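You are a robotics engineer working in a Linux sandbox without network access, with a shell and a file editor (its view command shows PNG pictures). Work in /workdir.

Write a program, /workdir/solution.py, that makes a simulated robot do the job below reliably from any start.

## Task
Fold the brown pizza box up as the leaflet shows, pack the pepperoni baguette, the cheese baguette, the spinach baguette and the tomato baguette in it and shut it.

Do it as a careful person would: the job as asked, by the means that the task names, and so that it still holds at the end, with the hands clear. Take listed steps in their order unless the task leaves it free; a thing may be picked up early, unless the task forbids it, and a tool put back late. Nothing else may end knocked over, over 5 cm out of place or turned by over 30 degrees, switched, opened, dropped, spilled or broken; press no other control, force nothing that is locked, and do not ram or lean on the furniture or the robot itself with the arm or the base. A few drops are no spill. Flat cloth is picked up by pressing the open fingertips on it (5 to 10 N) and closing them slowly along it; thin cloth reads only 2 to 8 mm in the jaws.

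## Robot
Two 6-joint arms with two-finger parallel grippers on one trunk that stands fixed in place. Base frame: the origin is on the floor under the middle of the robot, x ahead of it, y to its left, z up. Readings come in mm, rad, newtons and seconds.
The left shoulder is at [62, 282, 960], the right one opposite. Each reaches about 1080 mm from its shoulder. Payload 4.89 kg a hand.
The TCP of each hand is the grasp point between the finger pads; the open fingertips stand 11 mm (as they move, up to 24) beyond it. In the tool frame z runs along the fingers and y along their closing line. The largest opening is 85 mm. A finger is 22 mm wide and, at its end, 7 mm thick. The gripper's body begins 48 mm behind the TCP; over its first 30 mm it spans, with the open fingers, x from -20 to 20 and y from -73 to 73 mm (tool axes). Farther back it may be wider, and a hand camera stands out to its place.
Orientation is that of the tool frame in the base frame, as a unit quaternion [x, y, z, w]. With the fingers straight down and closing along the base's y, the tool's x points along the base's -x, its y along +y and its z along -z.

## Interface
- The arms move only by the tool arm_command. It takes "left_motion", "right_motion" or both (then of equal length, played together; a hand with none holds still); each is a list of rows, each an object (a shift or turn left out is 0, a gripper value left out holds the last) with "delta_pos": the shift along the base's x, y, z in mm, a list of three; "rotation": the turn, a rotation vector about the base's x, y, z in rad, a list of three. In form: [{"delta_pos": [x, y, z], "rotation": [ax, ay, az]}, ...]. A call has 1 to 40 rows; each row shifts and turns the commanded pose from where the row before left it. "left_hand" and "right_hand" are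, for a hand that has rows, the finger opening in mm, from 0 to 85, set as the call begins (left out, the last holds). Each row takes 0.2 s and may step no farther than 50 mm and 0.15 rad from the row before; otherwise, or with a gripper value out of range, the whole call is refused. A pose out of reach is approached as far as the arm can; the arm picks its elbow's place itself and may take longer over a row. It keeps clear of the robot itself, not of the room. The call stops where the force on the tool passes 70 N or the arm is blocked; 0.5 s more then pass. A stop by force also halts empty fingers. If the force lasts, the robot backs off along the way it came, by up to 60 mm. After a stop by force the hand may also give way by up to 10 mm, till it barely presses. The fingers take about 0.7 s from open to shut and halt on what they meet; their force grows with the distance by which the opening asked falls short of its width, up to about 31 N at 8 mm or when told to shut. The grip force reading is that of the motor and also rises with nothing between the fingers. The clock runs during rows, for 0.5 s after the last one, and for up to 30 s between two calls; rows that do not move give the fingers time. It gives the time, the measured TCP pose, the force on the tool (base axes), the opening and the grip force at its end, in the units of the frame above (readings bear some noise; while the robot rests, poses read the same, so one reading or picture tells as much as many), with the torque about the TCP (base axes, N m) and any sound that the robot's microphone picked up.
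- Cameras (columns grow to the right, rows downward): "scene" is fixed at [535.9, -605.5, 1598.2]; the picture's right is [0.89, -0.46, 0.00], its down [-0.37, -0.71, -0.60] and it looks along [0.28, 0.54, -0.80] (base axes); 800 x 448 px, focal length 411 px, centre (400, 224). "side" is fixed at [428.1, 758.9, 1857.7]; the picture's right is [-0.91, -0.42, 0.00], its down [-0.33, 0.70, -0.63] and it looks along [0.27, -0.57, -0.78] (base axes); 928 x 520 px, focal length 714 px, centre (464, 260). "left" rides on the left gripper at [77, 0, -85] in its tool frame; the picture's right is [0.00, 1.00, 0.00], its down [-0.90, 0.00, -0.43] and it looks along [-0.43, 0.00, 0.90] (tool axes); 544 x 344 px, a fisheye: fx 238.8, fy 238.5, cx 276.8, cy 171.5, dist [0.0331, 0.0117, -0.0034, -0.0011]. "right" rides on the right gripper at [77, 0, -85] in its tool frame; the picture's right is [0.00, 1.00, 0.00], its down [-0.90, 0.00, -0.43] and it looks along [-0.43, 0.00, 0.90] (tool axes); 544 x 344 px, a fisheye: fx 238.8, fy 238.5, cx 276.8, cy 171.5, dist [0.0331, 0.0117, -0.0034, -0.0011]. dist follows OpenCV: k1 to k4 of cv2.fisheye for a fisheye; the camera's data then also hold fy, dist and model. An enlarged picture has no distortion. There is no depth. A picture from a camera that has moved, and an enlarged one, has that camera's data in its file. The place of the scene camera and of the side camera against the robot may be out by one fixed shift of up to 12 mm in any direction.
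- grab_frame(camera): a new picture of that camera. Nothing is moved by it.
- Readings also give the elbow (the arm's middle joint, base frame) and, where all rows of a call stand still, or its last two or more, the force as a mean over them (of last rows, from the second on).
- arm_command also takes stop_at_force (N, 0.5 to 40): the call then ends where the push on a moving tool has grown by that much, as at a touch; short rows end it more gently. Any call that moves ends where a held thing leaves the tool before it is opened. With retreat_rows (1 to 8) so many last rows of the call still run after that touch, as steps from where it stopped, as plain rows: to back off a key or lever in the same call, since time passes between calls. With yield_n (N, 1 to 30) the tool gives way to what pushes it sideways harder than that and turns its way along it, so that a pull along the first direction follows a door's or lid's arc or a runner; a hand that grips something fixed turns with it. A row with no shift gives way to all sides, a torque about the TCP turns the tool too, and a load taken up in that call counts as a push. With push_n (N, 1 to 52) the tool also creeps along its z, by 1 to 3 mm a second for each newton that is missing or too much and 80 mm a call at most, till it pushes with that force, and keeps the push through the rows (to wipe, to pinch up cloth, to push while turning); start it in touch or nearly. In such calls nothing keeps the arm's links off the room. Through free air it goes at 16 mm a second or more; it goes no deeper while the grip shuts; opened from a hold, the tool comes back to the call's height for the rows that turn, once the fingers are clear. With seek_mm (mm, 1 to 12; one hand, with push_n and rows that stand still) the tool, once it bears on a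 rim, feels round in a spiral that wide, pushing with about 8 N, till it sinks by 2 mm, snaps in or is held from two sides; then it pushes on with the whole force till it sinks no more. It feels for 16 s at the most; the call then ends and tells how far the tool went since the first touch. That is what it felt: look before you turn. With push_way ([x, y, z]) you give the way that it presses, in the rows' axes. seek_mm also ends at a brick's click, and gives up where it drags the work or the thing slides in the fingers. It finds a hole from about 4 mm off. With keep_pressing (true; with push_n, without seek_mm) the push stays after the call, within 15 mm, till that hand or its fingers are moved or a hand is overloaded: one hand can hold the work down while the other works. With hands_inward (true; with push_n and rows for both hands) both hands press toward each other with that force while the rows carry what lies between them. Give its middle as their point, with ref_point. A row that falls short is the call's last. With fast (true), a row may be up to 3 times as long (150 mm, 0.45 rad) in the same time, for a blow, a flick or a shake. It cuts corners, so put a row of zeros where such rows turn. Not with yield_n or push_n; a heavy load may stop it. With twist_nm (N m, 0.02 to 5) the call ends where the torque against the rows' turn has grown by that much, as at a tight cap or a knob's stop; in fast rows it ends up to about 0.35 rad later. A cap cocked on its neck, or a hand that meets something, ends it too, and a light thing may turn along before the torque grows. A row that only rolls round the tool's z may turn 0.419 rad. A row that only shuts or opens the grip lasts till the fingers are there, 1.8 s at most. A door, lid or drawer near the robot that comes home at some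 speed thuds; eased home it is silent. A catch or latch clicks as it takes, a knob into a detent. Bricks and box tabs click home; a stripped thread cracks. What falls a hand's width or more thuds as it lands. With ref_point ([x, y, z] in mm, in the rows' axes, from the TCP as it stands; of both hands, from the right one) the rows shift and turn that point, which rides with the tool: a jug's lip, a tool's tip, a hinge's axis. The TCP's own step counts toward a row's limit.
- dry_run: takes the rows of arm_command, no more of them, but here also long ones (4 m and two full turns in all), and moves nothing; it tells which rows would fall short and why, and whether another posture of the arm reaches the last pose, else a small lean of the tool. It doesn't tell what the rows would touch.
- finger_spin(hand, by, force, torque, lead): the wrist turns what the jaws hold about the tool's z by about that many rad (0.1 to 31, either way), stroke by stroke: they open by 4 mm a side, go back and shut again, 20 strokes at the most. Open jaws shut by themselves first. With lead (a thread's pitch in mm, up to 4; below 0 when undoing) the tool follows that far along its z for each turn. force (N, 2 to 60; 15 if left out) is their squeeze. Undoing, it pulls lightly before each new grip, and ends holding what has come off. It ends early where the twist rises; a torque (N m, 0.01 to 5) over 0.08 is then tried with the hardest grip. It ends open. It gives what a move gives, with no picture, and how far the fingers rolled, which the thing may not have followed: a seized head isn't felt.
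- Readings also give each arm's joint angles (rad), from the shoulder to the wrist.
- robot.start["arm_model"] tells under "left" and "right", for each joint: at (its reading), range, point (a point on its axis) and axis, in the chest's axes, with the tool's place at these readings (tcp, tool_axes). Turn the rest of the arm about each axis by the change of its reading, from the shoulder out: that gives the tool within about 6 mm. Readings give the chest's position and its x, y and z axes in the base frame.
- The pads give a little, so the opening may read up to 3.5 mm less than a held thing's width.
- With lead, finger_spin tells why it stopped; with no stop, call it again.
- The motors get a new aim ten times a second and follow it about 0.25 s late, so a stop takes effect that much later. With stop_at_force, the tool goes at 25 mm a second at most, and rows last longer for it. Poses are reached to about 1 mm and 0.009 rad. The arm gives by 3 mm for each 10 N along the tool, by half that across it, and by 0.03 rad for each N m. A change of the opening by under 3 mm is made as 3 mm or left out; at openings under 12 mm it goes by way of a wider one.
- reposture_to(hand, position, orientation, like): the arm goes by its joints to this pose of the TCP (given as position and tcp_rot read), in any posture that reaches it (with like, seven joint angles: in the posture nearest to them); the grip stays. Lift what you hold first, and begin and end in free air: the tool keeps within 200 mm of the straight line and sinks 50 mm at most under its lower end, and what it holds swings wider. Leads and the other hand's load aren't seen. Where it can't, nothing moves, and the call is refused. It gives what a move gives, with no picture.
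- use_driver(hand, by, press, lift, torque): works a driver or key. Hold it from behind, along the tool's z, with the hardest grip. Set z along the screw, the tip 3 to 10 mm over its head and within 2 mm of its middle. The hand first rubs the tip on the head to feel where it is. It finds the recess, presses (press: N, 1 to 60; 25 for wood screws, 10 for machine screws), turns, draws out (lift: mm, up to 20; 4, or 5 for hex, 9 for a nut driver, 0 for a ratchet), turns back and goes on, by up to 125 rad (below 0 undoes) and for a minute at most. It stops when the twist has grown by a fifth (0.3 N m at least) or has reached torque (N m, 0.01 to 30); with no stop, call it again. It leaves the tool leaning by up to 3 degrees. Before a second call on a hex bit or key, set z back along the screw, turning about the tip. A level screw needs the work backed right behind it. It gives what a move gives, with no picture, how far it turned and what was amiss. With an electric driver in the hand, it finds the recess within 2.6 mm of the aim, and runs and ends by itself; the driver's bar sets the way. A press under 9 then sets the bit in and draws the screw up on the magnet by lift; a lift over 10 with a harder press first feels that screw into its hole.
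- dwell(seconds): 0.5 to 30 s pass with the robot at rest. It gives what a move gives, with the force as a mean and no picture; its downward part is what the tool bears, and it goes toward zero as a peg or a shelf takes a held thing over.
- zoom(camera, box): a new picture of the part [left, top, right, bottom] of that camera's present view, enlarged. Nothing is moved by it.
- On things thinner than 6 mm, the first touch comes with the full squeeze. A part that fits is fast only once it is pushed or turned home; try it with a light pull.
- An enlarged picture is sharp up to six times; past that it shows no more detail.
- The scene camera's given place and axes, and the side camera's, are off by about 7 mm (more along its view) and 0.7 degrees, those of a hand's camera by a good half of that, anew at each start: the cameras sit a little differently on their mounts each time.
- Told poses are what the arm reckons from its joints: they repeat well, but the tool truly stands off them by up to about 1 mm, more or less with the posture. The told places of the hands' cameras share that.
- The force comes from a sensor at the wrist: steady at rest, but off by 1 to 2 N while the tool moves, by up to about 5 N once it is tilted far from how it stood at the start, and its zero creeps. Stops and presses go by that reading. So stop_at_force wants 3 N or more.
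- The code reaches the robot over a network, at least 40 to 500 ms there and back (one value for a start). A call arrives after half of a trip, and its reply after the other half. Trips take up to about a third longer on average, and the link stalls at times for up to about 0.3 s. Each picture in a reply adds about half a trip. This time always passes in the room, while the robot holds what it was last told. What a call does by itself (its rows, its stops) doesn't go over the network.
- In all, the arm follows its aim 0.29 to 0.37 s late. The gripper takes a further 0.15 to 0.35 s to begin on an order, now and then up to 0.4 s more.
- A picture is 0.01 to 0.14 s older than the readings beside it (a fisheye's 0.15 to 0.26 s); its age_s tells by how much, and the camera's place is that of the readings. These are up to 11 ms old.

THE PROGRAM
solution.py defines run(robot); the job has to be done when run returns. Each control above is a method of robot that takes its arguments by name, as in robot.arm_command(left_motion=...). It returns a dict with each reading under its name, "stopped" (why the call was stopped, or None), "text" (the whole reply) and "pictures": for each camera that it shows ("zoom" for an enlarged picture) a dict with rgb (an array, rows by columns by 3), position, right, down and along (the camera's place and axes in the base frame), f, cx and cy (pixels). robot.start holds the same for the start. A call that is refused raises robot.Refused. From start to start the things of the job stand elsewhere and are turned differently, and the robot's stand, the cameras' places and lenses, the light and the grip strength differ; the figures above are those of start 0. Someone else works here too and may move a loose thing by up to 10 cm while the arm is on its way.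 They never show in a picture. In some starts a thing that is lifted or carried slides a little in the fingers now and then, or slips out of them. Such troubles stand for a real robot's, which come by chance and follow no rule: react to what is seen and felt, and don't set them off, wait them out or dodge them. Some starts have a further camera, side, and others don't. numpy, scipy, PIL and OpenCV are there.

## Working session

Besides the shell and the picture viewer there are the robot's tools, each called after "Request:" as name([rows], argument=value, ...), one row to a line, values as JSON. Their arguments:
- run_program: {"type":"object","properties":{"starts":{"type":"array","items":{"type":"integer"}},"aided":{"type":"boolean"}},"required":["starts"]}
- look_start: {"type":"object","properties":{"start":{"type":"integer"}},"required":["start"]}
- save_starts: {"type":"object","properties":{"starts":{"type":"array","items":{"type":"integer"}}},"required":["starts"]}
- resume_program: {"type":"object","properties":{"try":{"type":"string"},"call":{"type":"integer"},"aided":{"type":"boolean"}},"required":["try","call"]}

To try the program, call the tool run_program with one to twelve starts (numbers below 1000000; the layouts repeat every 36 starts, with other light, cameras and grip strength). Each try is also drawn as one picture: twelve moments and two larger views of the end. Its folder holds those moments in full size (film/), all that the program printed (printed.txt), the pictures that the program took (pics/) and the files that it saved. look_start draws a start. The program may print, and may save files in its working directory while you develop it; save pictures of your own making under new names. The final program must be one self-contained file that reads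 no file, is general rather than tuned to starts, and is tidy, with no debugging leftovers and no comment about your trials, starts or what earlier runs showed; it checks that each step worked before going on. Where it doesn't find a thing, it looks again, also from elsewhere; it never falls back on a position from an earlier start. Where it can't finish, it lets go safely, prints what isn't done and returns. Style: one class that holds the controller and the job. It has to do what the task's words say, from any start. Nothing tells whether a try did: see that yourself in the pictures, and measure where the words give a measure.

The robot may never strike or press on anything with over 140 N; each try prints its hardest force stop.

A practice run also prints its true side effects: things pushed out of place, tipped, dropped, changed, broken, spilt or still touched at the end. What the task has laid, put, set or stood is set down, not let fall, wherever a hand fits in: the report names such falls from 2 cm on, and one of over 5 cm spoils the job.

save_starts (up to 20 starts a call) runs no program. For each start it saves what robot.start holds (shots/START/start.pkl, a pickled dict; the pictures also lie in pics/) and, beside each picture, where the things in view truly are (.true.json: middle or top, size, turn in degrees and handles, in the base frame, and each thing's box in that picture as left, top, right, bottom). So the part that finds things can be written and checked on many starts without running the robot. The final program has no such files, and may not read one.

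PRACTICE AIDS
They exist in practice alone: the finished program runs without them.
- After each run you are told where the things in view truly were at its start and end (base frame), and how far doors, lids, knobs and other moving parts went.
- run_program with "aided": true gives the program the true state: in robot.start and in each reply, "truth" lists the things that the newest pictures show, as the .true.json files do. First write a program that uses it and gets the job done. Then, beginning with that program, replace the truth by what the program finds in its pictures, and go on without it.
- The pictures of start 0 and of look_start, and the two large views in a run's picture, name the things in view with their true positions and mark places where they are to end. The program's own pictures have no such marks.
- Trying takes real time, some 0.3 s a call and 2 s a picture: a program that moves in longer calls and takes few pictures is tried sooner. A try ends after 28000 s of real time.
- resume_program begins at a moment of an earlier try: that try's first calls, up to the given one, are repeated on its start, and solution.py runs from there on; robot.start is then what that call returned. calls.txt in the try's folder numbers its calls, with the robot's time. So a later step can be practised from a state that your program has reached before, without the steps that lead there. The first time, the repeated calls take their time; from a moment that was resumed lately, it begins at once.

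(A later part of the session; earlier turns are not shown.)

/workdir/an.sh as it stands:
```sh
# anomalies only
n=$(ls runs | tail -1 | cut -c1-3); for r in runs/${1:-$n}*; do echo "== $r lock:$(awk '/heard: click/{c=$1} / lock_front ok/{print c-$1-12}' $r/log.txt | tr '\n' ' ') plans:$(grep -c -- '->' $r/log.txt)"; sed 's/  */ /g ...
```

Request:
run_program(starts=[26,28,29,30,31,32,33,35,41,47,48,52], aided=true)

```text
start 26: the program ran to its end; ended at 1011 s after 429 calls; force stops 0; side effects: none; picture: runs/094_start26/film.png
truly, at the start (base frame, mm): brown pizza box middle [720.0, -238.0, 741.0], turned -172.0 degrees; pepperoni baguette middle [715.0, 233.0, 757.0], turned -82.0 degrees; brown pizza box inside top [721.0, -239.0, 743.0], turned -172.0 degrees; cheese baguette middle [794.0, 241.0, 757.0], turned -87.0 degrees; spinach baguette middle [874.0, 249.0, 757.0], turned -83.0 degrees; tomato baguette middle [954.0, 257.0, 757.0], turned -85.0 degrees; brown pizza box right side middle [576.0, -257.0, 741.0], turned to 0.0 degrees (shut 90.0, open 0.0); brown pizza box right front ear middle [561.0, -145.0, 741.0], turned to -0.0 degrees (shut 90.0, open 0.0); baguette board middle [834.0, 245.0, 744.0], turned -84.0 degrees; brown pizza box right back ear middle [591.0, -368.0, 741.0], turned to 0.0 degrees (shut 90.0, open 0.0); brown pizza box front wall middle [706.0, -125.0, 741.0], turned to -0.0 degrees (shut 90.0, open 0.0); brown pizza box wall top middle [702.0, -96.0, 741.0], turned to -0.0 degrees (shut 90.0, open 0.0); brown pizza box back wall middle [735.0, -350.0, 741.0], turned to -0.0 degrees (shut 90.0, open 0.0); brown pizza box inner wall middle [698.0, -67.0, 741.0], turned to -0.0 degrees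 (shut 90.0, open 0.0); brown pizza box right lid wing middle [616.0, -478.0, 741.0], turned to 0.0 degrees (shut 90.0, open 0.0)
truly, at the end (base frame, mm): brown pizza box middle [673.0, -143.0, 741.0], turned 165.0 degrees; pepperoni baguette middle [587.0, -129.0, 752.0], turned -106.0 degrees; brown pizza box inside top [672.0, -145.0, 743.0], turned 165.0 degrees; cheese baguette middle [753.0, -168.0, 752.0], turned -104.0 degrees; spinach baguette middle [633.0, -137.0, 752.0], turned -105.0 degrees; tomato baguette middle [693.0, -152.0, 752.0], turned -106.0 degrees
truly, parts that move: brown pizza box right side turns from 90 (shut) to 0 (open) degrees: 0 at the start, 0 to 146.9 on the way, 90.3 at the end; brown pizza box right front ear turns from 90 (shut) to 0 (open) degrees: -0 at the start, -28 to 135.1 on the way, 89.6 at the end; brown pizza box right back ear turns from 90 (shut) to 0 (open) degrees: 0 at the start, -28 to 149.2 on the way, 89.5 at the end; brown pizza box front wall turns from 90 (shut) to 0 (open) degrees: -0 at the start, -0 to 90.6 on the way, 89.5 at the end; brown pizza box wall top turns from 90 (shut) to 0 (open) degrees: -0 at the start, -0 to 98.7 on the way, 80.6 at the end; brown pizza box back wall turns from 90 (shut) to 0 (open) degrees: -0 at the start, -0 to 90.5 on the way, 87.6 at the end; brown pizza box inner wall turns from 90 (shut) to 0 (open) degrees: -0 at the start, -1.1 to 109.5 on the way, 98.5 at the end; brown pizza box right lid wing turns from 90 (shut) to 0 (open) degrees: 0 at the start, 0 to 152.7 on the way, 90.3 at the end
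The box is folded, packed and shut.

start 28: the program ran to its end; ended at 1087 s after 442 calls; force stops 0; side effects: none; picture: runs/094_start28/film.png
truly, at the start (base frame, mm): brown pizza box middle [737.0, -159.0, 741.0], turned 178.0 degrees; pepperoni baguette middle [948.0, 113.0, 757.0], turned 85.0 degrees; brown pizza box inside top [737.0, -160.0, 743.0], turned 178.0 degrees; cheese baguette middle [869.0, 123.0, 757.0], turned 80.0 degrees; spinach baguette middle [790.0, 133.0, 757.0], turned 84.0 degrees; tomato baguette middle [710.0, 143.0, 757.0], turned 82.0 degrees; brown pizza box lid middle [731.0, -380.0, 741.0], turned to 0.0 degrees (shut 90.0, open 0.0); brown pizza box back wall middle [734.0, -272.0, 741.0], turned to -0.0 degrees (shut 90.0, open 0.0); brown pizza box right lid wing middle [596.0, -379.0, 741.0], turned to 0.0 degrees (shut 90.0, open 0.0); brown pizza box right back ear middle [589.0, -267.0, 741.0], turned to 0.0 degrees (shut 90.0, open 0.0); brown pizza box lid flap middle [728.0, -483.0, 741.0], turned to 0.0 degrees (shut 90.0, open 0.0); brown pizza box left lid wing middle [866.0, -387.0, 741.0], turned to 0.0 degrees (shut 90.0, open 0.0); brown pizza box left back ear middle [879.0, -275.0, 741.0], turned to 0.0 degrees (shut 90.0, open 0.0); brown pizza box right side middle [592.0, -154.0, 741.0], turned to 0.0 degrees (shut 90.0, open 0.0); brown pizza box left side middle [883.0, -163.0, 741.0], turned to 0.0 degrees (shut 90.0, open 0.0); brown pizza box front wall middle [741.0, -45.0, 741.0], turned to -0.0 degrees (shut 90.0, open 0.0)
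truly, at the end (base frame, mm): brown pizza box middle [686.0, -131.0, 741.0], turned 151.0 degrees; pepperoni baguette middle [610.0, -88.0, 752.0], turned 61.0 degrees; brown pizza box inside top [685.0, -133.0, 743.0], turned 151.0 degrees; cheese baguette middle [758.0, -175.0, 752.0], turned 63.0 degrees; spinach baguette middle [648.0, -114.0, 752.0], turned 62.0 degrees; tomato baguette middle [703.0, -144.0, 752.0], turned 63.0 degrees
truly, parts that move: brown pizza box lid turns from 90 (shut) to 0 (open) degrees: 0 at the start, 0 to 93.2 on the way, 93.2 at the end; brown pizza box back wall turns from 90 (shut) to 0 (open) degrees: -0 at the start, -0 to 90.5 on the way, 87.6 at the end; brown pizza box right lid wing turns from 90 (shut) to 0 (open) degrees: 0 at the start, -0.1 to 152.5 on the way, 88 at the end; brown pizza box right back ear turns from 90 (shut) to 0 (open) degrees: 0 at the start, -27.9 to 149.3 on the way, 89.5 at the end; brown pizza box lid flap turns from 90 (shut) to 0 (open) degrees: 0 at the start, -10.9 to 100.8 on the way, 86.6 at the end; brown pizza box left lid wing turns from 90 (shut) to 0 (open) degrees: 0 at the start, 0 to 153.7 on the way, 90.5 at the end; brown pizza box left back ear turns from 90 (shut) to 0 (open) degrees: 0 at the start, -26.2 to 144.3 on the way, 89.5 at the end; brown pizza box right side turns from 90 (shut) to 0 (open) degrees: 0 at the start, 0 to 146.7 on the way, 89.7 at the end
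The box is folded, packed and shut.

start 29: the program ran to its end; ended at 1070 s after 434 calls; force stops 0; side effects: none; picture: runs/094_start29/film.png
truly, at the start (base frame, mm): brown pizza box middle [757.0, -249.0, 741.0], turned 180.0 degrees; pepperoni baguette middle [731.0, 335.0, 757.0], turned -159.0 degrees; brown pizza box inside top [757.0, -251.0, 743.0], turned 180.0 degrees; cheese baguette middle [757.0, 259.0, 757.0], turned -164.0 degrees; spinach baguette middle [783.0, 183.0, 757.0], turned -160.0 degrees; tomato baguette middle [809.0, 107.0, 757.0], turned -162.0 degrees; brown pizza box right front ear middle [613.0, -136.0, 741.0], turned to -0.0 degrees (shut 90.0, open 0.0); brown pizza box right side middle [612.0, -248.0, 741.0], turned to 0.0 degrees (shut 90.0, open 0.0); brown pizza box right back ear middle [611.0, -361.0, 741.0], turned to 0.0 degrees (shut 90.0, open 0.0); brown pizza box front wall middle [758.0, -136.0, 741.0], turned to -0.0 degrees (shut 90.0, open 0.0); brown pizza box wall top middle [758.0, -106.0, 741.0], turned to -0.0 degrees (shut 90.0, open 0.0); brown pizza box inner wall middle [758.0, -77.0, 741.0], turned to -0.0 degrees (shut 90.0, open 0.0); baguette board middle [770.0, 221.0, 744.0], turned -161.0 degrees; brown pizza box back wall middle [756.0, -363.0, 741.0], turned to -0.0 degrees (shut 90.0, open 0.0); brown pizza box right lid wing middle [620.0, -473.0, 741.0], turned to 0.0 degrees (shut 90.0, open 0.0)
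truly, at the end (base frame, mm): brown pizza box middle [686.0, -127.0, 741.0], turned 152.0 degrees; pepperoni baguette middle [603.0, -93.0, 752.0], turned -119.0 degrees; brown pizza box inside top [685.0, -128.0, 743.0], turned 152.0 degrees; cheese baguette middle [754.0, -174.0, 752.0], turned -118.0 degrees; spinach baguette middle [649.0, -108.0, 752.0], turned -121.0 degrees; tomato baguette middle [702.0, -138.0, 752.0], turned -117.0 degrees
truly, parts that move: brown pizza box right front ear turns from 90 (shut) to 0 (open) degrees: -0 at the start, -27.9 to 137.6 on the way, 89.6 at the end; brown pizza box right side turns from 90 (shut) to 0 (open) degrees: 0 at the start, 0 to 146.8 on the way, 90.1 at the end; brown pizza box right back ear turns from 90 (shut) to 0 (open) degrees: 0 at the start, -27.9 to 150.1 on the way, 89.5 at the end; brown pizza box front wall turns from 90 (shut) to 0 (open) degrees: -0 at the start, -0 to 90.5 on the way, 89.5 at the end; brown pizza box wall top turns from 90 (shut) to 0 (open) degrees: -0 at the start, -0 to 98.6 on the way, 82.1 at the end; brown pizza box inner wall turns from 90 (shut) to 0 (open) degrees: -0 at the start, -1.1 to 104.6 on the way, 97 at the end; brown pizza box back wall turns from 90 (shut) to 0 (open) degrees: -0 at the start, -0 to 90.5 on the way, 87.7 at the end; brown pizza box right lid wing turns from 90 (shut) to 0 (open) degrees: 0 at the start, 0 to 153.7 on the way, 90.6 at the end
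The box is folded, packed and shut.

start 30: the program ran to its end; ended at 1039 s after 444 calls; force stops 0; side effects: none; picture: runs/094_start30/film.png
truly, at the start (base frame, mm): brown pizza box middle [774.0, -168.0, 741.0], turned -166.0 degrees; pepperoni baguette middle [659.0, 104.0, 757.0], turned -75.0 degrees; brown pizza box inside top [774.0, -169.0, 743.0], turned -166.0 degrees; cheese baguette middle [737.0, 122.0, 757.0], turned -80.0 degrees; spinach baguette middle [815.0, 140.0, 757.0], turned -76.0 degrees; tomato baguette middle [892.0, 158.0, 757.0], turned -78.0 degrees; brown pizza box right back ear middle [661.0, -313.0, 741.0], turned to 0.0 degrees (shut 90.0, open 0.0); brown pizza box right side middle [633.0, -204.0, 741.0], turned to 0.0 degrees (shut 90.0, open 0.0); brown pizza box right lid wing middle [699.0, -419.0, 741.0], turned to 0.0 degrees (shut 90.0, open 0.0); brown pizza box back wall middle [802.0, -277.0, 741.0], turned to -0.0 degrees (shut 90.0, open 0.0); baguette board middle [776.0, 131.0, 744.0], turned -77.0 degrees; brown pizza box right front ear middle [605.0, -95.0, 741.0], turned to -0.0 degrees (shut 90.0, open 0.0); brown pizza box lid middle [829.0, -382.0, 741.0], turned to 0.0 degrees (shut 90.0, open 0.0); brown pizza box front wall middle [745.0, -58.0, 741.0], turned to -0.0 degrees (shut 90.0, open 0.0); brown pizza box lid flap middle [855.0, -482.0, 741.0], turned to 0.0 degrees (shut 90.0, open 0.0); brown pizza box wall top middle [738.0, -29.0, 741.0], turned to -0.0 degrees (shut 90.0, open 0.0)
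truly, at the end (base frame, mm): brown pizza box middle [734.0, -101.0, 741.0], turned -173.0 degrees; pepperoni baguette middle [650.0, -122.0, 752.0], turned -86.0 degrees; brown pizza box inside top [734.0, -102.0, 743.0], turned -173.0 degrees; cheese baguette middle [817.0, -97.0, 752.0], turned -82.0 degrees; spinach baguette middle [695.0, -109.0, 752.0], turned -87.0 degrees; tomato baguette middle [756.0, -101.0, 752.0], turned -83.0 degrees
truly, parts that move: brown pizza box right back ear turns from 90 (shut) to 0 (open) degrees: 0 at the start, -27.9 to 148.6 on the way, 89.5 at the end; brown pizza box right side turns from 90 (shut) to 0 (open) degrees: 0 at the start, 0 to 146.6 on the way, 90.3 at the end; brown pizza box right lid wing turns from 90 (shut) to 0 (open) degrees: 0 at the start, -0.1 to 152.9 on the way, 89.7 at the end; brown pizza box back wall turns from 90 (shut) to 0 (open) degrees: -0 at the start, -0 to 90.5 on the way, 87.6 at the end; brown pizza box right front ear turns from 90 (shut) to 0 (open) degrees: -0 at the start, -27.9 to 135.4 on the way, 89.6 at the end; brown pizza box lid turns from 90 (shut) to 0 (open) degrees: 0 at the start, 0 to 92.9 on the way, 92.9 at the end; brown pizza box front wall turns from 90 (shut) to 0 (open) degrees: -0 at the start, -0 to 90.6 on the way, 89.5 at the end; brown pizza box lid flap turns from 90 (shut) to 0 (open) degrees: 0 at the start, -9.4 to 102.4 on the way, 86.9 at the end
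The box is folded, packed and shut.

start 31: the program ran to its end; ended at 1170 s after 439 calls; force stops 0; side effects: none; picture: runs/094_start31/film.png
truly, at the start (base frame, mm): brown pizza box middle [793.0, -255.0, 741.0], turned 148.0 degrees; pepperoni baguette middle [919.0, 56.0, 757.0], turned 41.0 degrees; brown pizza box inside top [792.0, -256.0, 743.0], turned 148.0 degrees; cheese baguette middle [869.0, 118.0, 757.0], turned 36.0 degrees; spinach baguette middle [818.0, 180.0, 757.0], turned 40.0 degrees; tomato baguette middle [768.0, 242.0, 757.0], turned 38.0 degrees; brown pizza box back wall middle [732.0, -350.0, 741.0], turned to -0.0 degrees (shut 90.0, open 0.0); brown pizza box lid middle [674.0, -442.0, 741.0], turned to 0.0 degrees (shut 90.0, open 0.0); brown pizza box right back ear middle [610.0, -272.0, 741.0], turned to 0.0 degrees (shut 90.0, open 0.0); brown pizza box right lid wing middle [558.0, -372.0, 741.0], turned to 0.0 degrees (shut 90.0, open 0.0); baguette board middle [843.0, 149.0, 744.0], turned 39.0 degrees; brown pizza box lid flap middle [619.0, -529.0, 741.0], turned to 0.0 degrees (shut 90.0, open 0.0); brown pizza box left lid wing middle [787.0, -517.0, 741.0], turned to 0.0 degrees (shut 90.0, open 0.0); brown pizza box left back ear middle [856.0, -428.0, 741.0], turned to 0.0 degrees (shut 90.0, open 0.0); brown pizza box right side middle [670.0, -177.0, 741.0], turned to 0.0 degrees (shut 90.0, open 0.0); brown pizza box left side middle [916.0, -333.0, 741.0], turned to 0.0 degrees (shut 90.0, open 0.0)
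truly, at the end (base frame, mm): brown pizza box middle [695.0, -110.0, 741.0], turned 155.0 degrees; pepperoni baguette middle [613.0, -77.0, 752.0], turned -117.0 degrees; brown pizza box inside top [694.0, -111.0, 743.0], turned 155.0 degrees; cheese baguette middle [768.0, -150.0, 752.0], turned 65.0 degrees; spinach baguette middle [657.0, -93.0, 752.0], turned 64.0 degrees; tomato baguette middle [712.0, -121.0, 752.0], turned 64.0 degrees
truly, parts that move: brown pizza box back wall turns from 90 (shut) to 0 (open) degrees: -0 at the start, -0 to 90.5 on the way, 87.7 at the end; brown pizza box lid turns from 90 (shut) to 0 (open) degrees: 0 at the start, 0 to 93 on the way, 93 at the end; brown pizza box right back ear turns from 90 (shut) to 0 (open) degrees: 0 at the start, -27.9 to 149.5 on the way, 89.5 at the end; brown pizza box right lid wing turns from 90 (shut) to 0 (open) degrees: 0 at the start, 0 to 152.4 on the way, 90.3 at the end; brown pizza box lid flap turns from 90 (shut) to 0 (open) degrees: 0 at the start, -8.3 to 105.4 on the way, 86.7 at the end; brown pizza box left lid wing turns from 90 (shut) to 0 (open) degrees: 0 at the start, -0.3 to 153.5 on the way, 91 at the end; brown pizza box left back ear turns from 90 (shut) to 0 (open) degrees: 0 at the start, -24.3 to 145.5 on the way, 89.5 at the end; brown pizza box right side turns from 90 (shut) to 0 (open) degrees: 0 at the start, 0 to 146.6 on the way, 89.9 at the end
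The box is folded, packed and shut.

start 32: the program ran to its end; ended at 1171 s after 457 calls; force stops 0; side effects: none; picture: runs/094_start32/film.png
truly, at the start (base frame, mm): brown pizza box middle [794.0, -263.0, 741.0], turned 180.0 degrees; pepperoni baguette middle [813.0, 28.0, 757.0], turned -21.0 degrees; brown pizza box inside top [794.0, -265.0, 743.0], turned 180.0 degrees; cheese baguette middle [845.0, 101.0, 757.0], turned -26.0 degrees; spinach baguette middle [877.0, 175.0, 757.0], turned -22.0 degrees; tomato baguette middle [909.0, 248.0, 757.0], turned -24.0 degrees; brown pizza box right side middle [648.0, -263.0, 741.0], turned to 0.0 degrees (shut 90.0, open 0.0); brown pizza box right back ear middle [648.0, -375.0, 741.0], turned to 0.0 degrees (shut 90.0, open 0.0); brown pizza box right front ear middle [649.0, -150.0, 741.0], turned to -0.0 degrees (shut 90.0, open 0.0); brown pizza box right lid wing middle [657.0, -487.0, 741.0], turned to 0.0 degrees (shut 90.0, open 0.0); baguette board middle [861.0, 138.0, 744.0], turned -23.0 degrees; brown pizza box back wall middle [793.0, -377.0, 741.0], turned to -0.0 degrees (shut 90.0, open 0.0); brown pizza box front wall middle [794.0, -150.0, 741.0], turned to -0.0 degrees (shut 90.0, open 0.0); brown pizza box lid middle [793.0, -485.0, 741.0], turned to 0.0 degrees (shut 90.0, open 0.0); brown pizza box wall top middle [794.0, -120.0, 741.0], turned to -0.0 degrees (shut 90.0, open 0.0); brown pizza box inner wall middle [795.0, -91.0, 741.0], turned to -0.0 degrees (shut 90.0, open 0.0)
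truly, at the end (base frame, mm): brown pizza box middle [781.0, -147.0, 741.0], turned 179.0 degrees; pepperoni baguette middle [702.0, -148.0, 752.0], turned -92.0 degrees; brown pizza box inside top [781.0, -149.0, 743.0], turned 179.0 degrees; cheese baguette middle [861.0, -153.0, 752.0], turned -94.0 degrees; spinach baguette middle [748.0, -148.0, 752.0], turned -90.0 degrees; tomato baguette middle [803.0, -149.0, 752.0], turned -92.0 degrees
truly, parts that move: brown pizza box right side turns from 90 (shut) to 0 (open) degrees: 0 at the start, 0 to 146.9 on the way, 90.1 at the end; brown pizza box right back ear turns from 90 (shut) to 0 (open) degrees: 0 at the start, -27.9 to 148.7 on the way, 89.5 at the end; brown pizza box right front ear turns from 90 (shut) to 0 (open) degrees: -0 at the start, -27.9 to 136.7 on the way, 89.6 at the end; brown pizza box right lid wing turns from 90 (shut) to 0 (open) degrees: 0 at the start, 0 to 151.7 on the way, 89 at the end; brown pizza box back wall turns from 90 (shut) to 0 (open) degrees: -0 at the start, -0 to 90.5 on the way, 87.6 at the end; brown pizza box front wall turns from 90 (shut) to 0 (open) degrees: -0 at the start, -0 to 90.6 on the way, 89.5 at the end; brown pizza box lid turns from 90 (shut) to 0 (open) degrees: 0 at the start, 0 to 93.1 on the way, 93.1 at the end; brown pizza box wall top turns from 90 (shut) to 0 (open) degrees: -0 at the start, -0 to 98.4 on the way, 81 at the end
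The box is folded, packed and shut.

start 33: the program ran to its end; ended at 1108 s after 451 calls; force stops 0; side effects: none; picture: runs/094_start33/film.png
truly, at the start (base frame, mm): brown pizza box middle [700.0, -184.0, 741.0], turned -160.0 degrees; pepperoni baguette middle [740.0, 93.0, 757.0], turned 24.0 degrees; brown pizza box inside top [700.0, -186.0, 743.0], turned -160.0 degrees; cheese baguette middle [711.0, 167.0, 757.0], turned 19.0 degrees; spinach baguette middle [681.0, 241.0, 757.0], turned 23.0 degrees; tomato baguette middle [651.0, 316.0, 757.0], turned 21.0 degrees; brown pizza box right front ear middle [524.0, -130.0, 741.0], turned to -0.0 degrees (shut 90.0, open 0.0); brown pizza box right side middle [563.0, -235.0, 741.0], turned to 0.0 degrees (shut 90.0, open 0.0); brown pizza box front wall middle [660.0, -78.0, 741.0], turned to -0.0 degrees (shut 90.0, open 0.0); baguette board middle [696.0, 204.0, 744.0], turned 22.0 degrees; brown pizza box wall top middle [650.0, -50.0, 741.0], turned to -0.0 degrees (shut 90.0, open 0.0); brown pizza box right back ear middle [603.0, -341.0, 741.0], turned to 0.0 degrees (shut 90.0, open 0.0); brown pizza box inner wall middle [639.0, -23.0, 741.0], turned to -0.0 degrees (shut 90.0, open 0.0); brown pizza box back wall middle [739.0, -291.0, 741.0], turned to -0.0 degrees (shut 90.0, open 0.0); brown pizza box right lid wing middle [651.0, -442.0, 741.0], turned to 0.0 degrees (shut 90.0, open 0.0); brown pizza box left front ear middle [797.0, -28.0, 741.0], turned to -0.0 degrees (shut 90.0, open 0.0)
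truly, at the end (base frame, mm): brown pizza box middle [679.0, -136.0, 741.0], turned 159.0 degrees; pepperoni baguette middle [601.0, -107.0, 752.0], turned 65.0 degrees; brown pizza box inside top [678.0, -138.0, 743.0], turned 159.0 degrees; cheese baguette middle [754.0, -169.0, 752.0], turned 69.0 degrees; spinach baguette middle [642.0, -127.0, 752.0], turned 66.0 degrees; tomato baguette middle [702.0, -147.0, 752.0], turned 68.0 degrees
truly, parts that move: brown pizza box right front ear turns from 90 (shut) to 0 (open) degrees: -0 at the start, -27.9 to 136.2 on the way, 89.6 at the end; brown pizza box right side turns from 90 (shut) to 0 (open) degrees: 0 at the start, 0 to 146.3 on the way, 89.9 at the end; brown pizza box front wall turns from 90 (shut) to 0 (open) degrees: -0 at the start, -0 to 90.5 on the way, 89.5 at the end; brown pizza box wall top turns from 90 (shut) to 0 (open) degrees: -0 at the start, -0 to 98.5 on the way, 81.1 at the end; brown pizza box right back ear turns from 90 (shut) to 0 (open) degrees: 0 at the start, -27.9 to 148.9 on the way, 89.5 at the end; brown pizza box inner wall turns from 90 (shut) to 0 (open) degrees: -0 at the start, -1 to 108.7 on the way, 98 at the end; brown pizza box back wall turns from 90 (shut) to 0 (open) degrees: -0 at the start, -0 to 90.5 on the way, 87.6 at the end; brown pizza box right lid wing turns from 90 (shut) to 0 (open) degrees: 0 at the start, -0.1 to 152.4 on the way, 88.9 at the end
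The box is folded, packed and shut.

start 35: the program ran to its end; ended at 1103 s after 437 calls; force stops 0; side effects: none; picture: runs/094_start35/film.png
truly, at the start (base frame, mm): brown pizza box middle [766.0, -232.0, 741.0], turned -168.0 degrees; pepperoni baguette middle [731.0, 140.0, 757.0], turned -99.0 degrees; brown pizza box inside top [766.0, -234.0, 743.0], turned -168.0 degrees; cheese baguette middle [809.0, 125.0, 757.0], turned -104.0 degrees; spinach baguette middle [887.0, 109.0, 757.0], turned -100.0 degrees; tomato baguette middle [966.0, 93.0, 757.0], turned -102.0 degrees; brown pizza box right back ear middle [646.0, -372.0, 741.0], turned to 0.0 degrees (shut 90.0, open 0.0); brown pizza box back wall middle [789.0, -343.0, 741.0], turned to -0.0 degrees (shut 90.0, open 0.0); brown pizza box right side middle [623.0, -262.0, 741.0], turned to 0.0 degrees (shut 90.0, open 0.0); brown pizza box right lid wing middle [680.0, -480.0, 741.0], turned to 0.0 degrees (shut 90.0, open 0.0); brown pizza box lid middle [811.0, -449.0, 741.0], turned to 0.0 degrees (shut 90.0, open 0.0); brown pizza box left back ear middle [931.0, -312.0, 741.0], turned to 0.0 degrees (shut 90.0, open 0.0); baguette board middle [848.0, 117.0, 744.0], turned -101.0 degrees; brown pizza box lid flap middle [833.0, -550.0, 741.0], turned to 0.0 degrees (shut 90.0, open 0.0); brown pizza box right front ear middle [600.0, -152.0, 741.0], turned to -0.0 degrees (shut 90.0, open 0.0); brown pizza box front wall middle [742.0, -121.0, 741.0], turned to -0.0 degrees (shut 90.0, open 0.0)
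truly, at the end (base frame, mm): brown pizza box middle [723.0, -93.0, 741.0], turned 169.0 degrees; brown pizza box inside top [723.0, -95.0, 743.0], turned 169.0 degrees
truly, parts that move: brown pizza box right back ear turns from 90 (shut) to 0 (open) degrees: 0 at the start, -24.4 to 147.2 on the way, 89.5 at the end; brown pizza box back wall turns from 90 (shut) to 0 (open) degrees: -0 at the start, -0.1 to 90.5 on the way, 87.7 at the end; brown pizza box right side turns from 90 (shut) to 0 (open) degrees: 0 at the start, 0 to 145 on the way, 89.4 at the end; brown pizza box right lid wing turns from 90 (shut) to 0 (open) degrees: 0 at the start, 0 to 153.2 on the way, 91 at the end; brown pizza box lid turns from 90 (shut) to 0 (open) degrees: 0 at the start, 0 to 93 on the way, 93 at the end; brown pizza box left back ear turns from 90 (shut) to 0 (open) degrees: 0 at the start, -27.9 to 147.3 on the way, 89.5 at the end; brown pizza box lid flap turns from 90 (shut) to 0 (open) degrees: 0 at the start, -10.8 to 106.6 on the way, 86.8 at the end; brown pizza box right front ear turns from 90 (shut) to 0 (open) degrees: -0 at the start, -24.5 to 137.7 on the way, 89.6 at the end
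The box is folded, packed and shut.

start 41: the program ran to its end; ended at 1039 s after 430 calls; force stops 0; side effects: none; picture: runs/094_start41/film.png
truly, at the start (base frame, mm): brown pizza box middle [811.0, -95.0, 741.0], turned -170.0 degrees; pepperoni baguette middle [969.0, 177.0, 757.0], turned 63.0 degrees; brown pizza box inside top [811.0, -96.0, 743.0], turned -170.0 degrees; cheese baguette middle [898.0, 215.0, 757.0], turned 58.0 degrees; spinach baguette middle [828.0, 253.0, 757.0], turned 62.0 degrees; tomato baguette middle [758.0, 292.0, 757.0], turned 60.0 degrees; brown pizza box right side middle [668.0, -120.0, 741.0], turned to 0.0 degrees (shut 90.0, open 0.0); brown pizza box right front ear middle [648.0, -9.0, 741.0], turned to -0.0 degrees (shut 90.0, open 0.0); brown pizza box right back ear middle [687.0, -231.0, 741.0], turned to 0.0 degrees (shut 90.0, open 0.0); brown pizza box right lid wing middle [716.0, -339.0, 741.0], turned to 0.0 degrees (shut 90.0, open 0.0); brown pizza box front wall middle [792.0, 17.0, 741.0], turned to -0.0 degrees (shut 90.0, open 0.0); baguette board middle [863.0, 234.0, 744.0], turned 61.0 degrees; brown pizza box wall top middle [787.0, 46.0, 741.0], turned to -0.0 degrees (shut 90.0, open 0.0); brown pizza box back wall middle [830.0, -206.0, 741.0], turned to -0.0 degrees (shut 90.0, open 0.0); brown pizza box inner wall middle [782.0, 75.0, 741.0], turned to -0.0 degrees (shut 90.0, open 0.0)
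truly, at the end (base frame, mm): brown pizza box middle [743.0, -67.0, 741.0], turned 155.0 degrees; pepperoni baguette middle [663.0, -35.0, 752.0], turned -113.0 degrees; brown pizza box inside top [743.0, -69.0, 743.0], turned 155.0 degrees; cheese baguette middle [817.0, -107.0, 752.0], turned 65.0 degrees; spinach baguette middle [705.0, -53.0, 752.0], turned 66.0 degrees; tomato baguette middle [761.0, -81.0, 752.0], turned 65.0 degrees
truly, parts that move: brown pizza box right side turns from 90 (shut) to 0 (open) degrees: 0 at the start, 0 to 145.9 on the way, 90 at the end; brown pizza box right front ear turns from 90 (shut) to 0 (open) degrees: -0 at the start, -27.1 to 134 on the way, 89.6 at the end; brown pizza box right back ear turns from 90 (shut) to 0 (open) degrees: 0 at the start, -27 to 149.1 on the way, 89.5 at the end; brown pizza box right lid wing turns from 90 (shut) to 0 (open) degrees: 0 at the start, 0 to 151.1 on the way, 89.6 at the end; brown pizza box front wall turns from 90 (shut) to 0 (open) degrees: -0 at the start, -0 to 90.5 on the way, 89.5 at the end; brown pizza box wall top turns from 90 (shut) to 0 (open) degrees: -0 at the start, -0 to 98.6 on the way, 81.1 at the end; brown pizza box back wall turns from 90 (shut) to 0 (open) degrees: -0 at the start, -0 to 90.5 on the way, 87.6 at the end; brown pizza box inner wall turns from 90 (shut) to 0 (open) degrees: -0 at the start, -1.2 to 108.9 on the way, 98.1 at the end
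The box is folded, packed and shut.

start 47: the program ran to its end; ended at 1044 s after 458 calls; force stops 0; side effects: none; picture: runs/094_start47/film.png
truly, at the start (base frame, mm): brown pizza box middle [784.0, -180.0, 741.0], turned 166.0 degrees; pepperoni baguette middle [686.0, 139.0, 757.0], turned -79.0 degrees; brown pizza box inside top [784.0, -182.0, 743.0], turned 166.0 degrees; cheese baguette middle [765.0, 152.0, 757.0], turned -84.0 degrees; spinach baguette middle [844.0, 165.0, 757.0], turned -80.0 degrees; tomato baguette middle [923.0, 177.0, 757.0], turned -82.0 degrees; brown pizza box back wall middle [757.0, -290.0, 741.0], turned to -0.0 degrees (shut 90.0, open 0.0); brown pizza box right back ear middle [616.0, -253.0, 741.0], turned to 0.0 degrees (shut 90.0, open 0.0); brown pizza box right side middle [643.0, -144.0, 741.0], turned to 0.0 degrees (shut 90.0, open 0.0); brown pizza box lid middle [730.0, -395.0, 741.0], turned to 0.0 degrees (shut 90.0, open 0.0); brown pizza box right lid wing middle [598.0, -365.0, 741.0], turned to 0.0 degrees (shut 90.0, open 0.0); baguette board middle [805.0, 158.0, 744.0], turned -81.0 degrees; brown pizza box left back ear middle [898.0, -325.0, 741.0], turned to 0.0 degrees (shut 90.0, open 0.0); brown pizza box front wall middle [812.0, -70.0, 741.0], turned to -0.0 degrees (shut 90.0, open 0.0); brown pizza box right front ear middle [671.0, -35.0, 741.0], turned to -0.0 degrees (shut 90.0, open 0.0); brown pizza box lid flap middle [705.0, -495.0, 741.0], turned to 0.0 degrees (shut 90.0, open 0.0)
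truly, at the end (base frame, mm): brown pizza box middle [735.0, -82.0, 741.0], turned 165.0 degrees; pepperoni baguette middle [649.0, -62.0, 752.0], turned -106.0 degrees; brown pizza box inside top [734.0, -84.0, 743.0], turned 165.0 degrees; cheese baguette middle [813.0, -108.0, 752.0], turned -104.0 degrees; spinach baguette middle [692.0, -77.0, 752.0], turned -105.0 degrees; tomato baguette middle [753.0, -92.0, 752.0], turned -104.0 degrees
truly, parts that move: brown pizza box back wall turns from 90 (shut) to 0 (open) degrees: -0 at the start, -0 to 90.5 on the way, 87.6 at the end; brown pizza box right back ear turns from 90 (shut) to 0 (open) degrees: 0 at the start, -27.7 to 148.9 on the way, 89.5 at the end; brown pizza box right side turns from 90 (shut) to 0 (open) degrees: 0 at the start, 0 to 146.2 on the way, 90.1 at the end; brown pizza box lid turns from 90 (shut) to 0 (open) degrees: 0 at the start, 0 to 93 on the way, 93 at the end; brown pizza box right lid wing turns from 90 (shut) to 0 (open) degrees: 0 at the start, 0 to 151 on the way, 89.1 at the end; brown pizza box left back ear turns from 90 (shut) to 0 (open) degrees: 0 at the start, -24.3 to 146 on the way, 89.5 at the end; brown pizza box front wall turns from 90 (shut) to 0 (open) degrees: -0 at the start, -0 to 90.5 on the way, 89.5 at the end; brown pizza box right front ear turns from 90 (shut) to 0 (open) degrees: -0 at the start, -27.7 to 135.5 on the way, 89.6 at the end
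The box is folded, packed and shut.

start 48: the program ran to its end; ended at 1160 s after 430 calls; force stops 0; side effects: none; picture: runs/094_start48/film.png
truly, at the start (base frame, mm): brown pizza box middle [770.0, -15.0, 741.0], turned 171.0 degrees; pepperoni baguette middle [857.0, 343.0, 757.0], turned 110.0 degrees; brown pizza box inside top [769.0, -16.0, 743.0], turned 171.0 degrees; cheese baguette middle [781.0, 318.0, 757.0], turned 105.0 degrees; spinach baguette middle [705.0, 294.0, 757.0], turned 109.0 degrees; tomato baguette middle [628.0, 269.0, 757.0], turned 107.0 degrees; brown pizza box right back ear middle [607.0, -102.0, 741.0], turned to 0.0 degrees (shut 90.0, open 0.0); brown pizza box right side middle [626.0, 9.0, 741.0], turned to 0.0 degrees (shut 90.0, open 0.0); brown pizza box right lid wing middle [599.0, -214.0, 741.0], turned to 0.0 degrees (shut 90.0, open 0.0); baguette board middle [743.0, 306.0, 744.0], turned 108.0 degrees; brown pizza box back wall middle [751.0, -126.0, 741.0], turned to -0.0 degrees (shut 90.0, open 0.0); brown pizza box lid middle [733.0, -233.0, 741.0], turned to 0.0 degrees (shut 90.0, open 0.0); brown pizza box right front ear middle [645.0, 120.0, 741.0], turned to -0.0 degrees (shut 90.0, open 0.0); brown pizza box lid flap middle [716.0, -335.0, 741.0], turned to 0.0 degrees (shut 90.0, open 0.0); brown pizza box front wall middle [788.0, 97.0, 741.0], turned to -0.0 degrees (shut 90.0, open 0.0)
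truly, at the end (base frame, mm): brown pizza box middle [728.0, -41.0, 741.0], turned 157.0 degrees; pepperoni baguette middle [651.0, -13.0, 752.0], turned 67.0 degrees; brown pizza box inside top [727.0, -42.0, 743.0], turned 157.0 degrees; cheese baguette middle [802.0, -76.0, 752.0], turned 66.0 degrees; spinach baguette middle [694.0, -28.0, 752.0], turned 65.0 degrees; tomato baguette middle [750.0, -55.0, 752.0], turned 66.0 degrees
truly, parts that move: brown pizza box right back ear turns from 90 (shut) to 0 (open) degrees: 0 at the start, -27.9 to 148 on the way, 89.5 at the end; brown pizza box right side turns from 90 (shut) to 0 (open) degrees: 0 at the start, 0 to 146.5 on the way, 90.2 at the end; brown pizza box right lid wing turns from 90 (shut) to 0 (open) degrees: 0 at the start, 0 to 153.6 on the way, 91.3 at the end; brown pizza box back wall turns from 90 (shut) to 0 (open) degrees: -0 at the start, -0 to 90.5 on the way, 87.6 at the end; brown pizza box lid turns from 90 (shut) to 0 (open) degrees: 0 at the start, 0 to 92.6 on the way, 92.6 at the end; brown pizza box right front ear turns from 90 (shut) to 0 (open) degrees: -0 at the start, -27.9 to 135.2 on the way, 89.6 at the end; brown pizza box lid flap turns from 90 (shut) to 0 (open) degrees: 0 at the start, -9.8 to 102.8 on the way, 87.1 at the end; brown pizza box front wall turns from 90 (shut) to 0 (open) degrees: -0 at the start, -0 to 90.5 on the way, 89.5 at the end
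The box is folded, packed and shut.

start 52: the program ran to its end; ended at 1168 s after 438 calls; force stops 0; side effects: none; picture: runs/094_start52/film.png
truly, at the start (base frame, mm): brown pizza box middle [782.0, -188.0, 741.0], turned -142.0 degrees; pepperoni baguette middle [568.0, 221.0, 757.0], turned 156.0 degrees; brown pizza box inside top [783.0, -189.0, 743.0], turned -142.0 degrees; cheese baguette middle [533.0, 149.0, 757.0], turned 151.0 degrees; spinach baguette middle [498.0, 77.0, 757.0], turned 155.0 degrees; tomato baguette middle [464.0, 5.0, 757.0], turned 153.0 degrees; brown pizza box right side middle [667.0, -277.0, 741.0], turned to 0.0 degrees (shut 90.0, open 0.0); brown pizza box right back ear middle [736.0, -366.0, 741.0], turned to 0.0 degrees (shut 90.0, open 0.0); baguette board middle [516.0, 113.0, 744.0], turned 154.0 degrees; brown pizza box right front ear middle [598.0, -188.0, 741.0], turned to -0.0 degrees (shut 90.0, open 0.0); brown pizza box right lid wing middle [813.0, -448.0, 741.0], turned to 0.0 degrees (shut 90.0, open 0.0); brown pizza box back wall middle [852.0, -277.0, 741.0], turned to -0.0 degrees (shut 90.0, open 0.0); brown pizza box front wall middle [713.0, -98.0, 741.0], turned to -0.0 degrees (shut 90.0, open 0.0); brown pizza box lid middle [918.0, -363.0, 741.0], turned to 0.0 degrees (shut 90.0, open 0.0); brown pizza box wall top middle [694.0, -75.0, 741.0], turned to -0.0 degrees (shut 90.0, open 0.0); brown pizza box inner wall middle [676.0, -52.0, 741.0], turned to -0.0 degrees (shut 90.0, open 0.0)
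truly, at the end (base frame, mm): brown pizza box middle [683.0, -143.0, 741.0], turned 155.0 degrees; pepperoni baguette middle [603.0, -114.0, 752.0], turned 65.0 degrees; brown pizza box inside top [682.0, -145.0, 743.0], turned 155.0 degrees; cheese baguette middle [758.0, -180.0, 752.0], turned 65.0 degrees; spinach baguette middle [653.0, -132.0, 752.0], turned 64.0 degrees; tomato baguette middle [705.0, -158.0, 752.0], turned 65.0 degrees; baguette board middle [516.0, 113.0, 744.0], turned 154.0 degrees
truly, parts that move: brown pizza box right side turns from 90 (shut) to 0 (open) degrees: 0 at the start, 0 to 146.7 on the way, 90 at the end; brown pizza box right back ear turns from 90 (shut) to 0 (open) degrees: 0 at the start, -27.9 to 151.3 on the way, 89.5 at the end; brown pizza box right front ear turns from 90 (shut) to 0 (open) degrees: -0 at the start, -27.9 to 134.6 on the way, 89.6 at the end; brown pizza box right lid wing turns from 90 (shut) to 0 (open) degrees: 0 at the start, 0 to 152.9 on the way, 90.3 at the end; brown pizza box back wall turns from 90 (shut) to 0 (open) degrees: -0 at the start, -0 to 90.5 on the way, 87.6 at the end; brown pizza box front wall turns from 90 (shut) to 0 (open) degrees: -0 at the start, -0 to 90.5 on the way, 89.5 at the end; brown pizza box lid turns from 90 (shut) to 0 (open) degrees: 0 at the start, 0 to 93 on the way, 93 at the end; brown pizza box wall top turns from 90 (shut) to 0 (open) degrees: -0 at the start, -0 to 98.6 on the way, 81.3 at the end
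The box is folded, packed and shut.
```

```bash
cd /workdir && W=240 sh an.sh
```

```text
== runs/094_start26 lock:12  plans:4
 loc v35 raise_lid sh=0.70 mv=3 err=[-1.5 -0.1 -0 ]
 loc v37 raise_lid sh=0.71 mv=2 err=[0.1 0.2 -0.2]
 loc v47 fold_wing sh=0.72 mv=2 err=[-1.2 -0.4 -0.2]
 loc v49 fold_wing sh=0.74 mv=5 err=[-0.6 -1.2 -0.3]
 loc v52 fold_flap sh=0.75 mv=4 err=[-0.5 -1.6 -0.3]
 loc v72 pack_one sh=0.71 mv=4 err=[-2.3 -0.1 0.3]
 loc v83 lower_lid sh=0.89 mv=4 err=[-3.8 1.6 0.1]
end 429 s-=90 s+=90 e-+=90 e++=90 e--=90 e+-=90 front=90 top=81 inner=98 back=88 lid=93 flap=87 w-=90 w+=89 pep[-87 -9 12] -1 che[84 -3 12] 1 spi[-40 -5 12] -0 tom[22 -4 12] -1
== runs/094_start28 lock:16  plans:5
 loc v60 pack_one sh=0.71 mv=2 err=[1.1 -1 -0.1]
 loc v66 pack_one sh=0.66 mv=53 err=[-26.9 -46.9 -1 ]
 loc v67 pack_one sh=0.82 mv=53 err=[-1.1 -0.6 -0 ]
 loc v69 pack_one sh=0.72 mv=2 err=[-2.6 -0.5 0.3]
 loc v81 pack_one sh=0.65 mv=5 err=[-2.4 0.7 0.3]
end 442 s-=90 s+=90 e-+=90 e++=90 e--=90 e+-=90 front=90 top=82 inner=97 back=88 lid=93 flap=87 w-=88 w+=90 pep[-87 1 12] -1 che[84 -4 12] 1 spi[-41 -4 12] 0 tom[21 -3 12] 1
== runs/094_start29 lock:6  plans:6
 loc v29 set_up sh=1.00 mv=4 err=[-0.6 4.3 0 ]
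 loc v40 set_up sh=0.79 mv=4 err=[-4.2 -0.7 0.5]
 loc v47 set_up sh=0.81 mv=3 err=[-3.9 1.1 0.7]
 loc v52 set_up sh=0.76 mv=4 err=[-4.3 1.3 0.8]
 loc v62 pack_one sh=0.70 mv=7 err=[-6.4 0.2 1.7]
 loc v63 pack_one sh=0.80 mv=5 err=[-3.9 0.5 0 ]
 loc v68 pack_one sh=0.63 mv=9 err=[0.1 -5.8 -1.6]
 loc v69 pack_one sh=0.80 mv=9 err=[-4 0 0.1]
 loc v74 pack_one sh=0.75 mv=3 err=[-4.7 1.4 0.9]
 loc v75 pack_one sh=0.79 mv=3 err=[-3.9 0.2 0.1]
 loc v80 pack_one sh=0.66 mv=2 err=[-4.1 1.1 0.8]
 loc v81 pack_one sh=0.80 mv=2 err=[-3.9 0.1 0.1]
end 434 s-=90 s+=90 e-+=90 e++=90 e--=90 e+-=90 front=90 top=82 inner=97 back=88 lid=93 flap=87 w-=91 w+=91 pep[-89 -9 12] -2 che[82 -10 12] -1 spi[-42 -1 12] -4 tom[19 -2 12] 0
== runs/094_start30 lock:8  plans:6
 loc v47 set_up sh=0.94 mv=4 err=[-3.9 -1.1 0.3]
 loc v56 fold_flap sh=0.73 mv=2 err=[-0.7 -0.9 -0.1]
 loc v59 pack_one sh=0.94 mv=5 err=[-4 2.2 0.3]
 loc v64 pack_one sh=0.65 mv=7 err=[-2 -6.3 1.2]
 loc v65 pack_one sh=0.81 mv=8 err=[-3.2 0.7 -0.1]
 loc v71 pack_one sh=0.81 mv=3 err=[-3.5 0.5 -0.1]
 loc v76 pack_one sh=0.75 mv=3 err=[-2.5 -1.2 0.8]
 loc v82 pack_one sh=0.72 mv=2 err=[-1.6 -0.2 0.2]
end 444 s-=90 s+=90 e-+=90 e++=90 e--=90 e+-=90 front=90 top=82 inner=97 back=88 lid=93 flap=87 w-=90 w+=90 pep[-86 -11 12] -3 che[83 -6 12] 1 spi[-40 -3 12] -4 tom[22 -3 12] 0
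== runs/094_start31 lock:9  plans:7
 loc v39 raise_lid sh=0.72 mv=2 err=[0.9 -1.3 -0.1]
 loc v42 fold_wing sh=0.72 mv=3 err=[0.5 -0.9 -0 ]
 loc v44 fold_wing sh=0.70 mv=1 err=[0.5 -0.4 0 ]
 loc v49 fold_wing sh=0.75 mv=3 err=[0.3 -1.2 -0.1]
 loc v51 fold_wing sh=0.75 mv=3 err=[0.2 -0.8 -0.1]
 loc v54 fold_flap sh=0.71 mv=4 err=[0.2 -1.4 -0.2]
 loc v62 pack_one sh=0.79 mv=6 err=[-4 -0.4 1.2]
 loc v69 pack_one sh=0.73 mv=4 err=[-2.7 -0.2 0.3]
 loc v75 pack_one sh=0.73 mv=6 err=[-3.6 1.2 0.8]
 loc v81 pack_one sh=0.69 mv=5 err=[-2.6 1.3 0.5]
end 439 s-=90 s+=90 e-+=90 e++=90 e--=90 e+-=90 front=90 top=81 inner=98 back=88 lid=93 flap=87 w-=90 w+=91 pep[-88 -5 12] -2 che[83 -5 12] 0 spi[-42 -1 12] -1 tom[20 -3 12] -1
== runs/094_start32 lock:21  plans:8
 plan [797.7 -263.6 0.1]->[747.7 -263.6 7.1] v=112 m=-10 [] 0.5s
 loc v70 pack_one sh=0.71 mv=4 err=[-1.1 -1.3 -0.2]
 loc v76 pack_one sh=0.68 mv=2 err=[2.5 -0.4 -0.9]
 loc v82 pack_one sh=0.74 mv=5 err=[-1.9 0.4 0.1]
end 457 s-=90 s+=89 e-+=90 e++=90 e--=90 e+-=90 front=90 top=81 inner=98 back=88 lid=93 flap=87 w-=89 w+=89 pep[-79 -2 12] -1 che[80 -5 12] -3 spi[-33 -2 12] 1 tom[22 -2 12] -1
== runs/094_start33 lock:12  plans:4
 fold_side-1 BLOCKED the edge of the card was not felt 
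 loc v68 pack_one sh=0.72 mv=1 err=[-2.8 -0.1 0.3]
 loc v74 pack_one sh=0.74 mv=3 err=[-3.9 0.2 0.7]
 loc v80 pack_one sh=0.70 mv=5 err=[1.8 0.6 -0.6]
end 451 s-=90 s+=90 e-+=90 e++=90 e--=90 e+-=90 front=90 top=81 inner=98 back=88 lid=93 flap=87 w-=89 w+=90 pep[-83 -1 12] -4 che[82 -4 12] 0 spi[-38 -5 12] -3 tom[25 -2 12] -1
== runs/094_start35 lock:11  plans:7
 loc v36 set_up sh=0.72 mv=5 err=[3.5 0.1 -0.7]
 loc v63 pack_one sh=0.90 mv=5 err=[-3.8 0.8 -0.8]
 loc v69 pack_one sh=0.87 mv=5 err=[-4.1 0.8 -0.8]
 loc v75 pack_one sh=0.88 mv=4 err=[-4 1.1 -0.8]
 loc v81 pack_one sh=0.90 mv=5 err=[-3.8 1 -0.8]
end 437 s-=89 s+=90 e-+=90 e++=90 e--=90 e+-=90 front=90 top=80 inner=99 back=88 lid=93 flap=87 w-=91 w+=91 pep[-83 -6 12] 1 che[81 -8 12] 1 spi[-37 -7 12] 4 tom[23 -3 12] -2
== runs/094_start41 lock:12  plans:4
 loc v35 raise_lid sh=0.72 mv=2 err=[-1.4 0.4 -0 ]
 loc v37 raise_lid sh=0.69 mv=2 err=[0.8 0.8 -0.2]
 loc v42 fold_wing sh=0.71 mv=1 err=[0.5 1.3 -0.1]
 loc v49 fold_wing sh=0.74 mv=4 err=[-0.2 0.6 -0.1]
 loc v52 fold_flap sh=0.71 mv=3 err=[0 0.2 -0.1]
 loc v54 fold_flap sh=0.74 mv=1 err=[0.3 0.5 -0.1]
 loc v72 pack_one sh=0.69 mv=4 err=[-2.6 0.3 0.5]
 loc v78 pack_one sh=0.63 mv=4 err=[-2.7 0.3 0.4]
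end 430 s-=90 s+=90 e-+=90 e++=90 e--=90 e+-=90 front=90 top=81 inner=98 back=88 lid=93 flap=87 w-=90 w+=90 pep[-86 -5 12] 2 che[84 -5 12] -0 spi[-40 -3 12] 1 tom[22 -5 12] -0
== runs/094_start47 lock:13  plans:6
 loc v24 fold_ear sh=0.98 mv=3 err=[-3.5 -0.2 0.3]
 loc v39 raise_lid sh=0.74 mv=2 err=[-0.1 -0.7 -0.3]
 loc v49 fold_wing sh=0.72 mv=3 err=[-0.6 -0.9 -0.2]
 loc v51 fold_wing sh=0.73 mv=5 err=[-0.6 -0.9 -0.3]
 loc v54 fold_flap sh=0.73 mv=4 err=[-0.3 -1.3 -0.4]
 loc v56 fold_flap sh=0.74 mv=1 err=[-0.6 -0.2 0 ]
 loc v68 pack_one sh=0.69 mv=1 err=[-2.9 -0.2 0.3]
 loc v74 pack_one sh=0.74 mv=2 err=[-4.1 0.1 0.7]
 loc v75 pack_one sh=0.84 mv=2 err=[-3.5 0.9 -0.1]
 414 pack_one left (row 9: joint 3 at its end (1 is at the shoulder); short by 0.0 mm and 0.0 rad) m [0, 25]
 400 pack_oneto FAIL la=-0,-2 away[0.9 0.4 0 ] drag[118.8 298.7 20 ][0.9 0.4 0 ] lean=0 o=62 m=3 tom e=-0,1,1 seen=-1.00 pep[-84 -2 12] -1 che[78 -5 12] 1 spi[-38 -5 12] -1 s-=90 s+=90 e-+=90 e++=90 e--=87 e+-=86 front=90 top=80 inner=99 ba
 loc v83 pack_one sh=0.70 mv=2 err=[-3.8 0.2 0.6]
end 458 s-=90 s+=90 e-+=90 e++=90 e--=90 e+-=90 front=90 top=80 inner=99 back=88 lid=93 flap=87 w-=89 w+=91 pep[-88 -3 12] -1 che[82 -5 12] 1 spi[-43 -6 12] -0 tom[20 -5 12] 1
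== runs/094_start48 lock:12  plans:6
 loc v52 set_up sh=0.73 mv=2 err=[2.5 -0.4 -0.8]
 loc v54 fold_flap sh=0.74 mv=2 err=[0.8 -0.9 -0.4]
 loc v72 pack_one sh=0.71 mv=4 err=[-1.7 0.8 0.2]
 loc v78 pack_one sh=0.69 mv=3 err=[2.2 -2 -1.1]
end 430 s-=90 s+=90 e-+=90 e++=90 e--=90 e+-=90 front=90 top=81 inner=98 back=88 lid=93 flap=87 w-=91 w+=92 pep[-82 -4 12] 1 che[82 -3 12] -0 spi[-36 -1 12] -1 tom[26 -4 12] -0
== runs/094_start52 lock:12  plans:5
 loc v62 pack_one sh=0.76 mv=7 err=[-6 -1.1 1.3]
 loc v68 pack_one sh=0.66 mv=3 err=[-0.8 1.1 -0.4]
end 438 s-=90 s+=90 e-+=90 e++=90 e--=90 e+-=90 front=90 top=81 inner=98 back=88 lid=93 flap=87 w-=90 w+=91 pep[-85 -8 12] 0 che[84 -2 12] 0 spi[-32 -3 12] -1 tom[26 -4 12] 0
```

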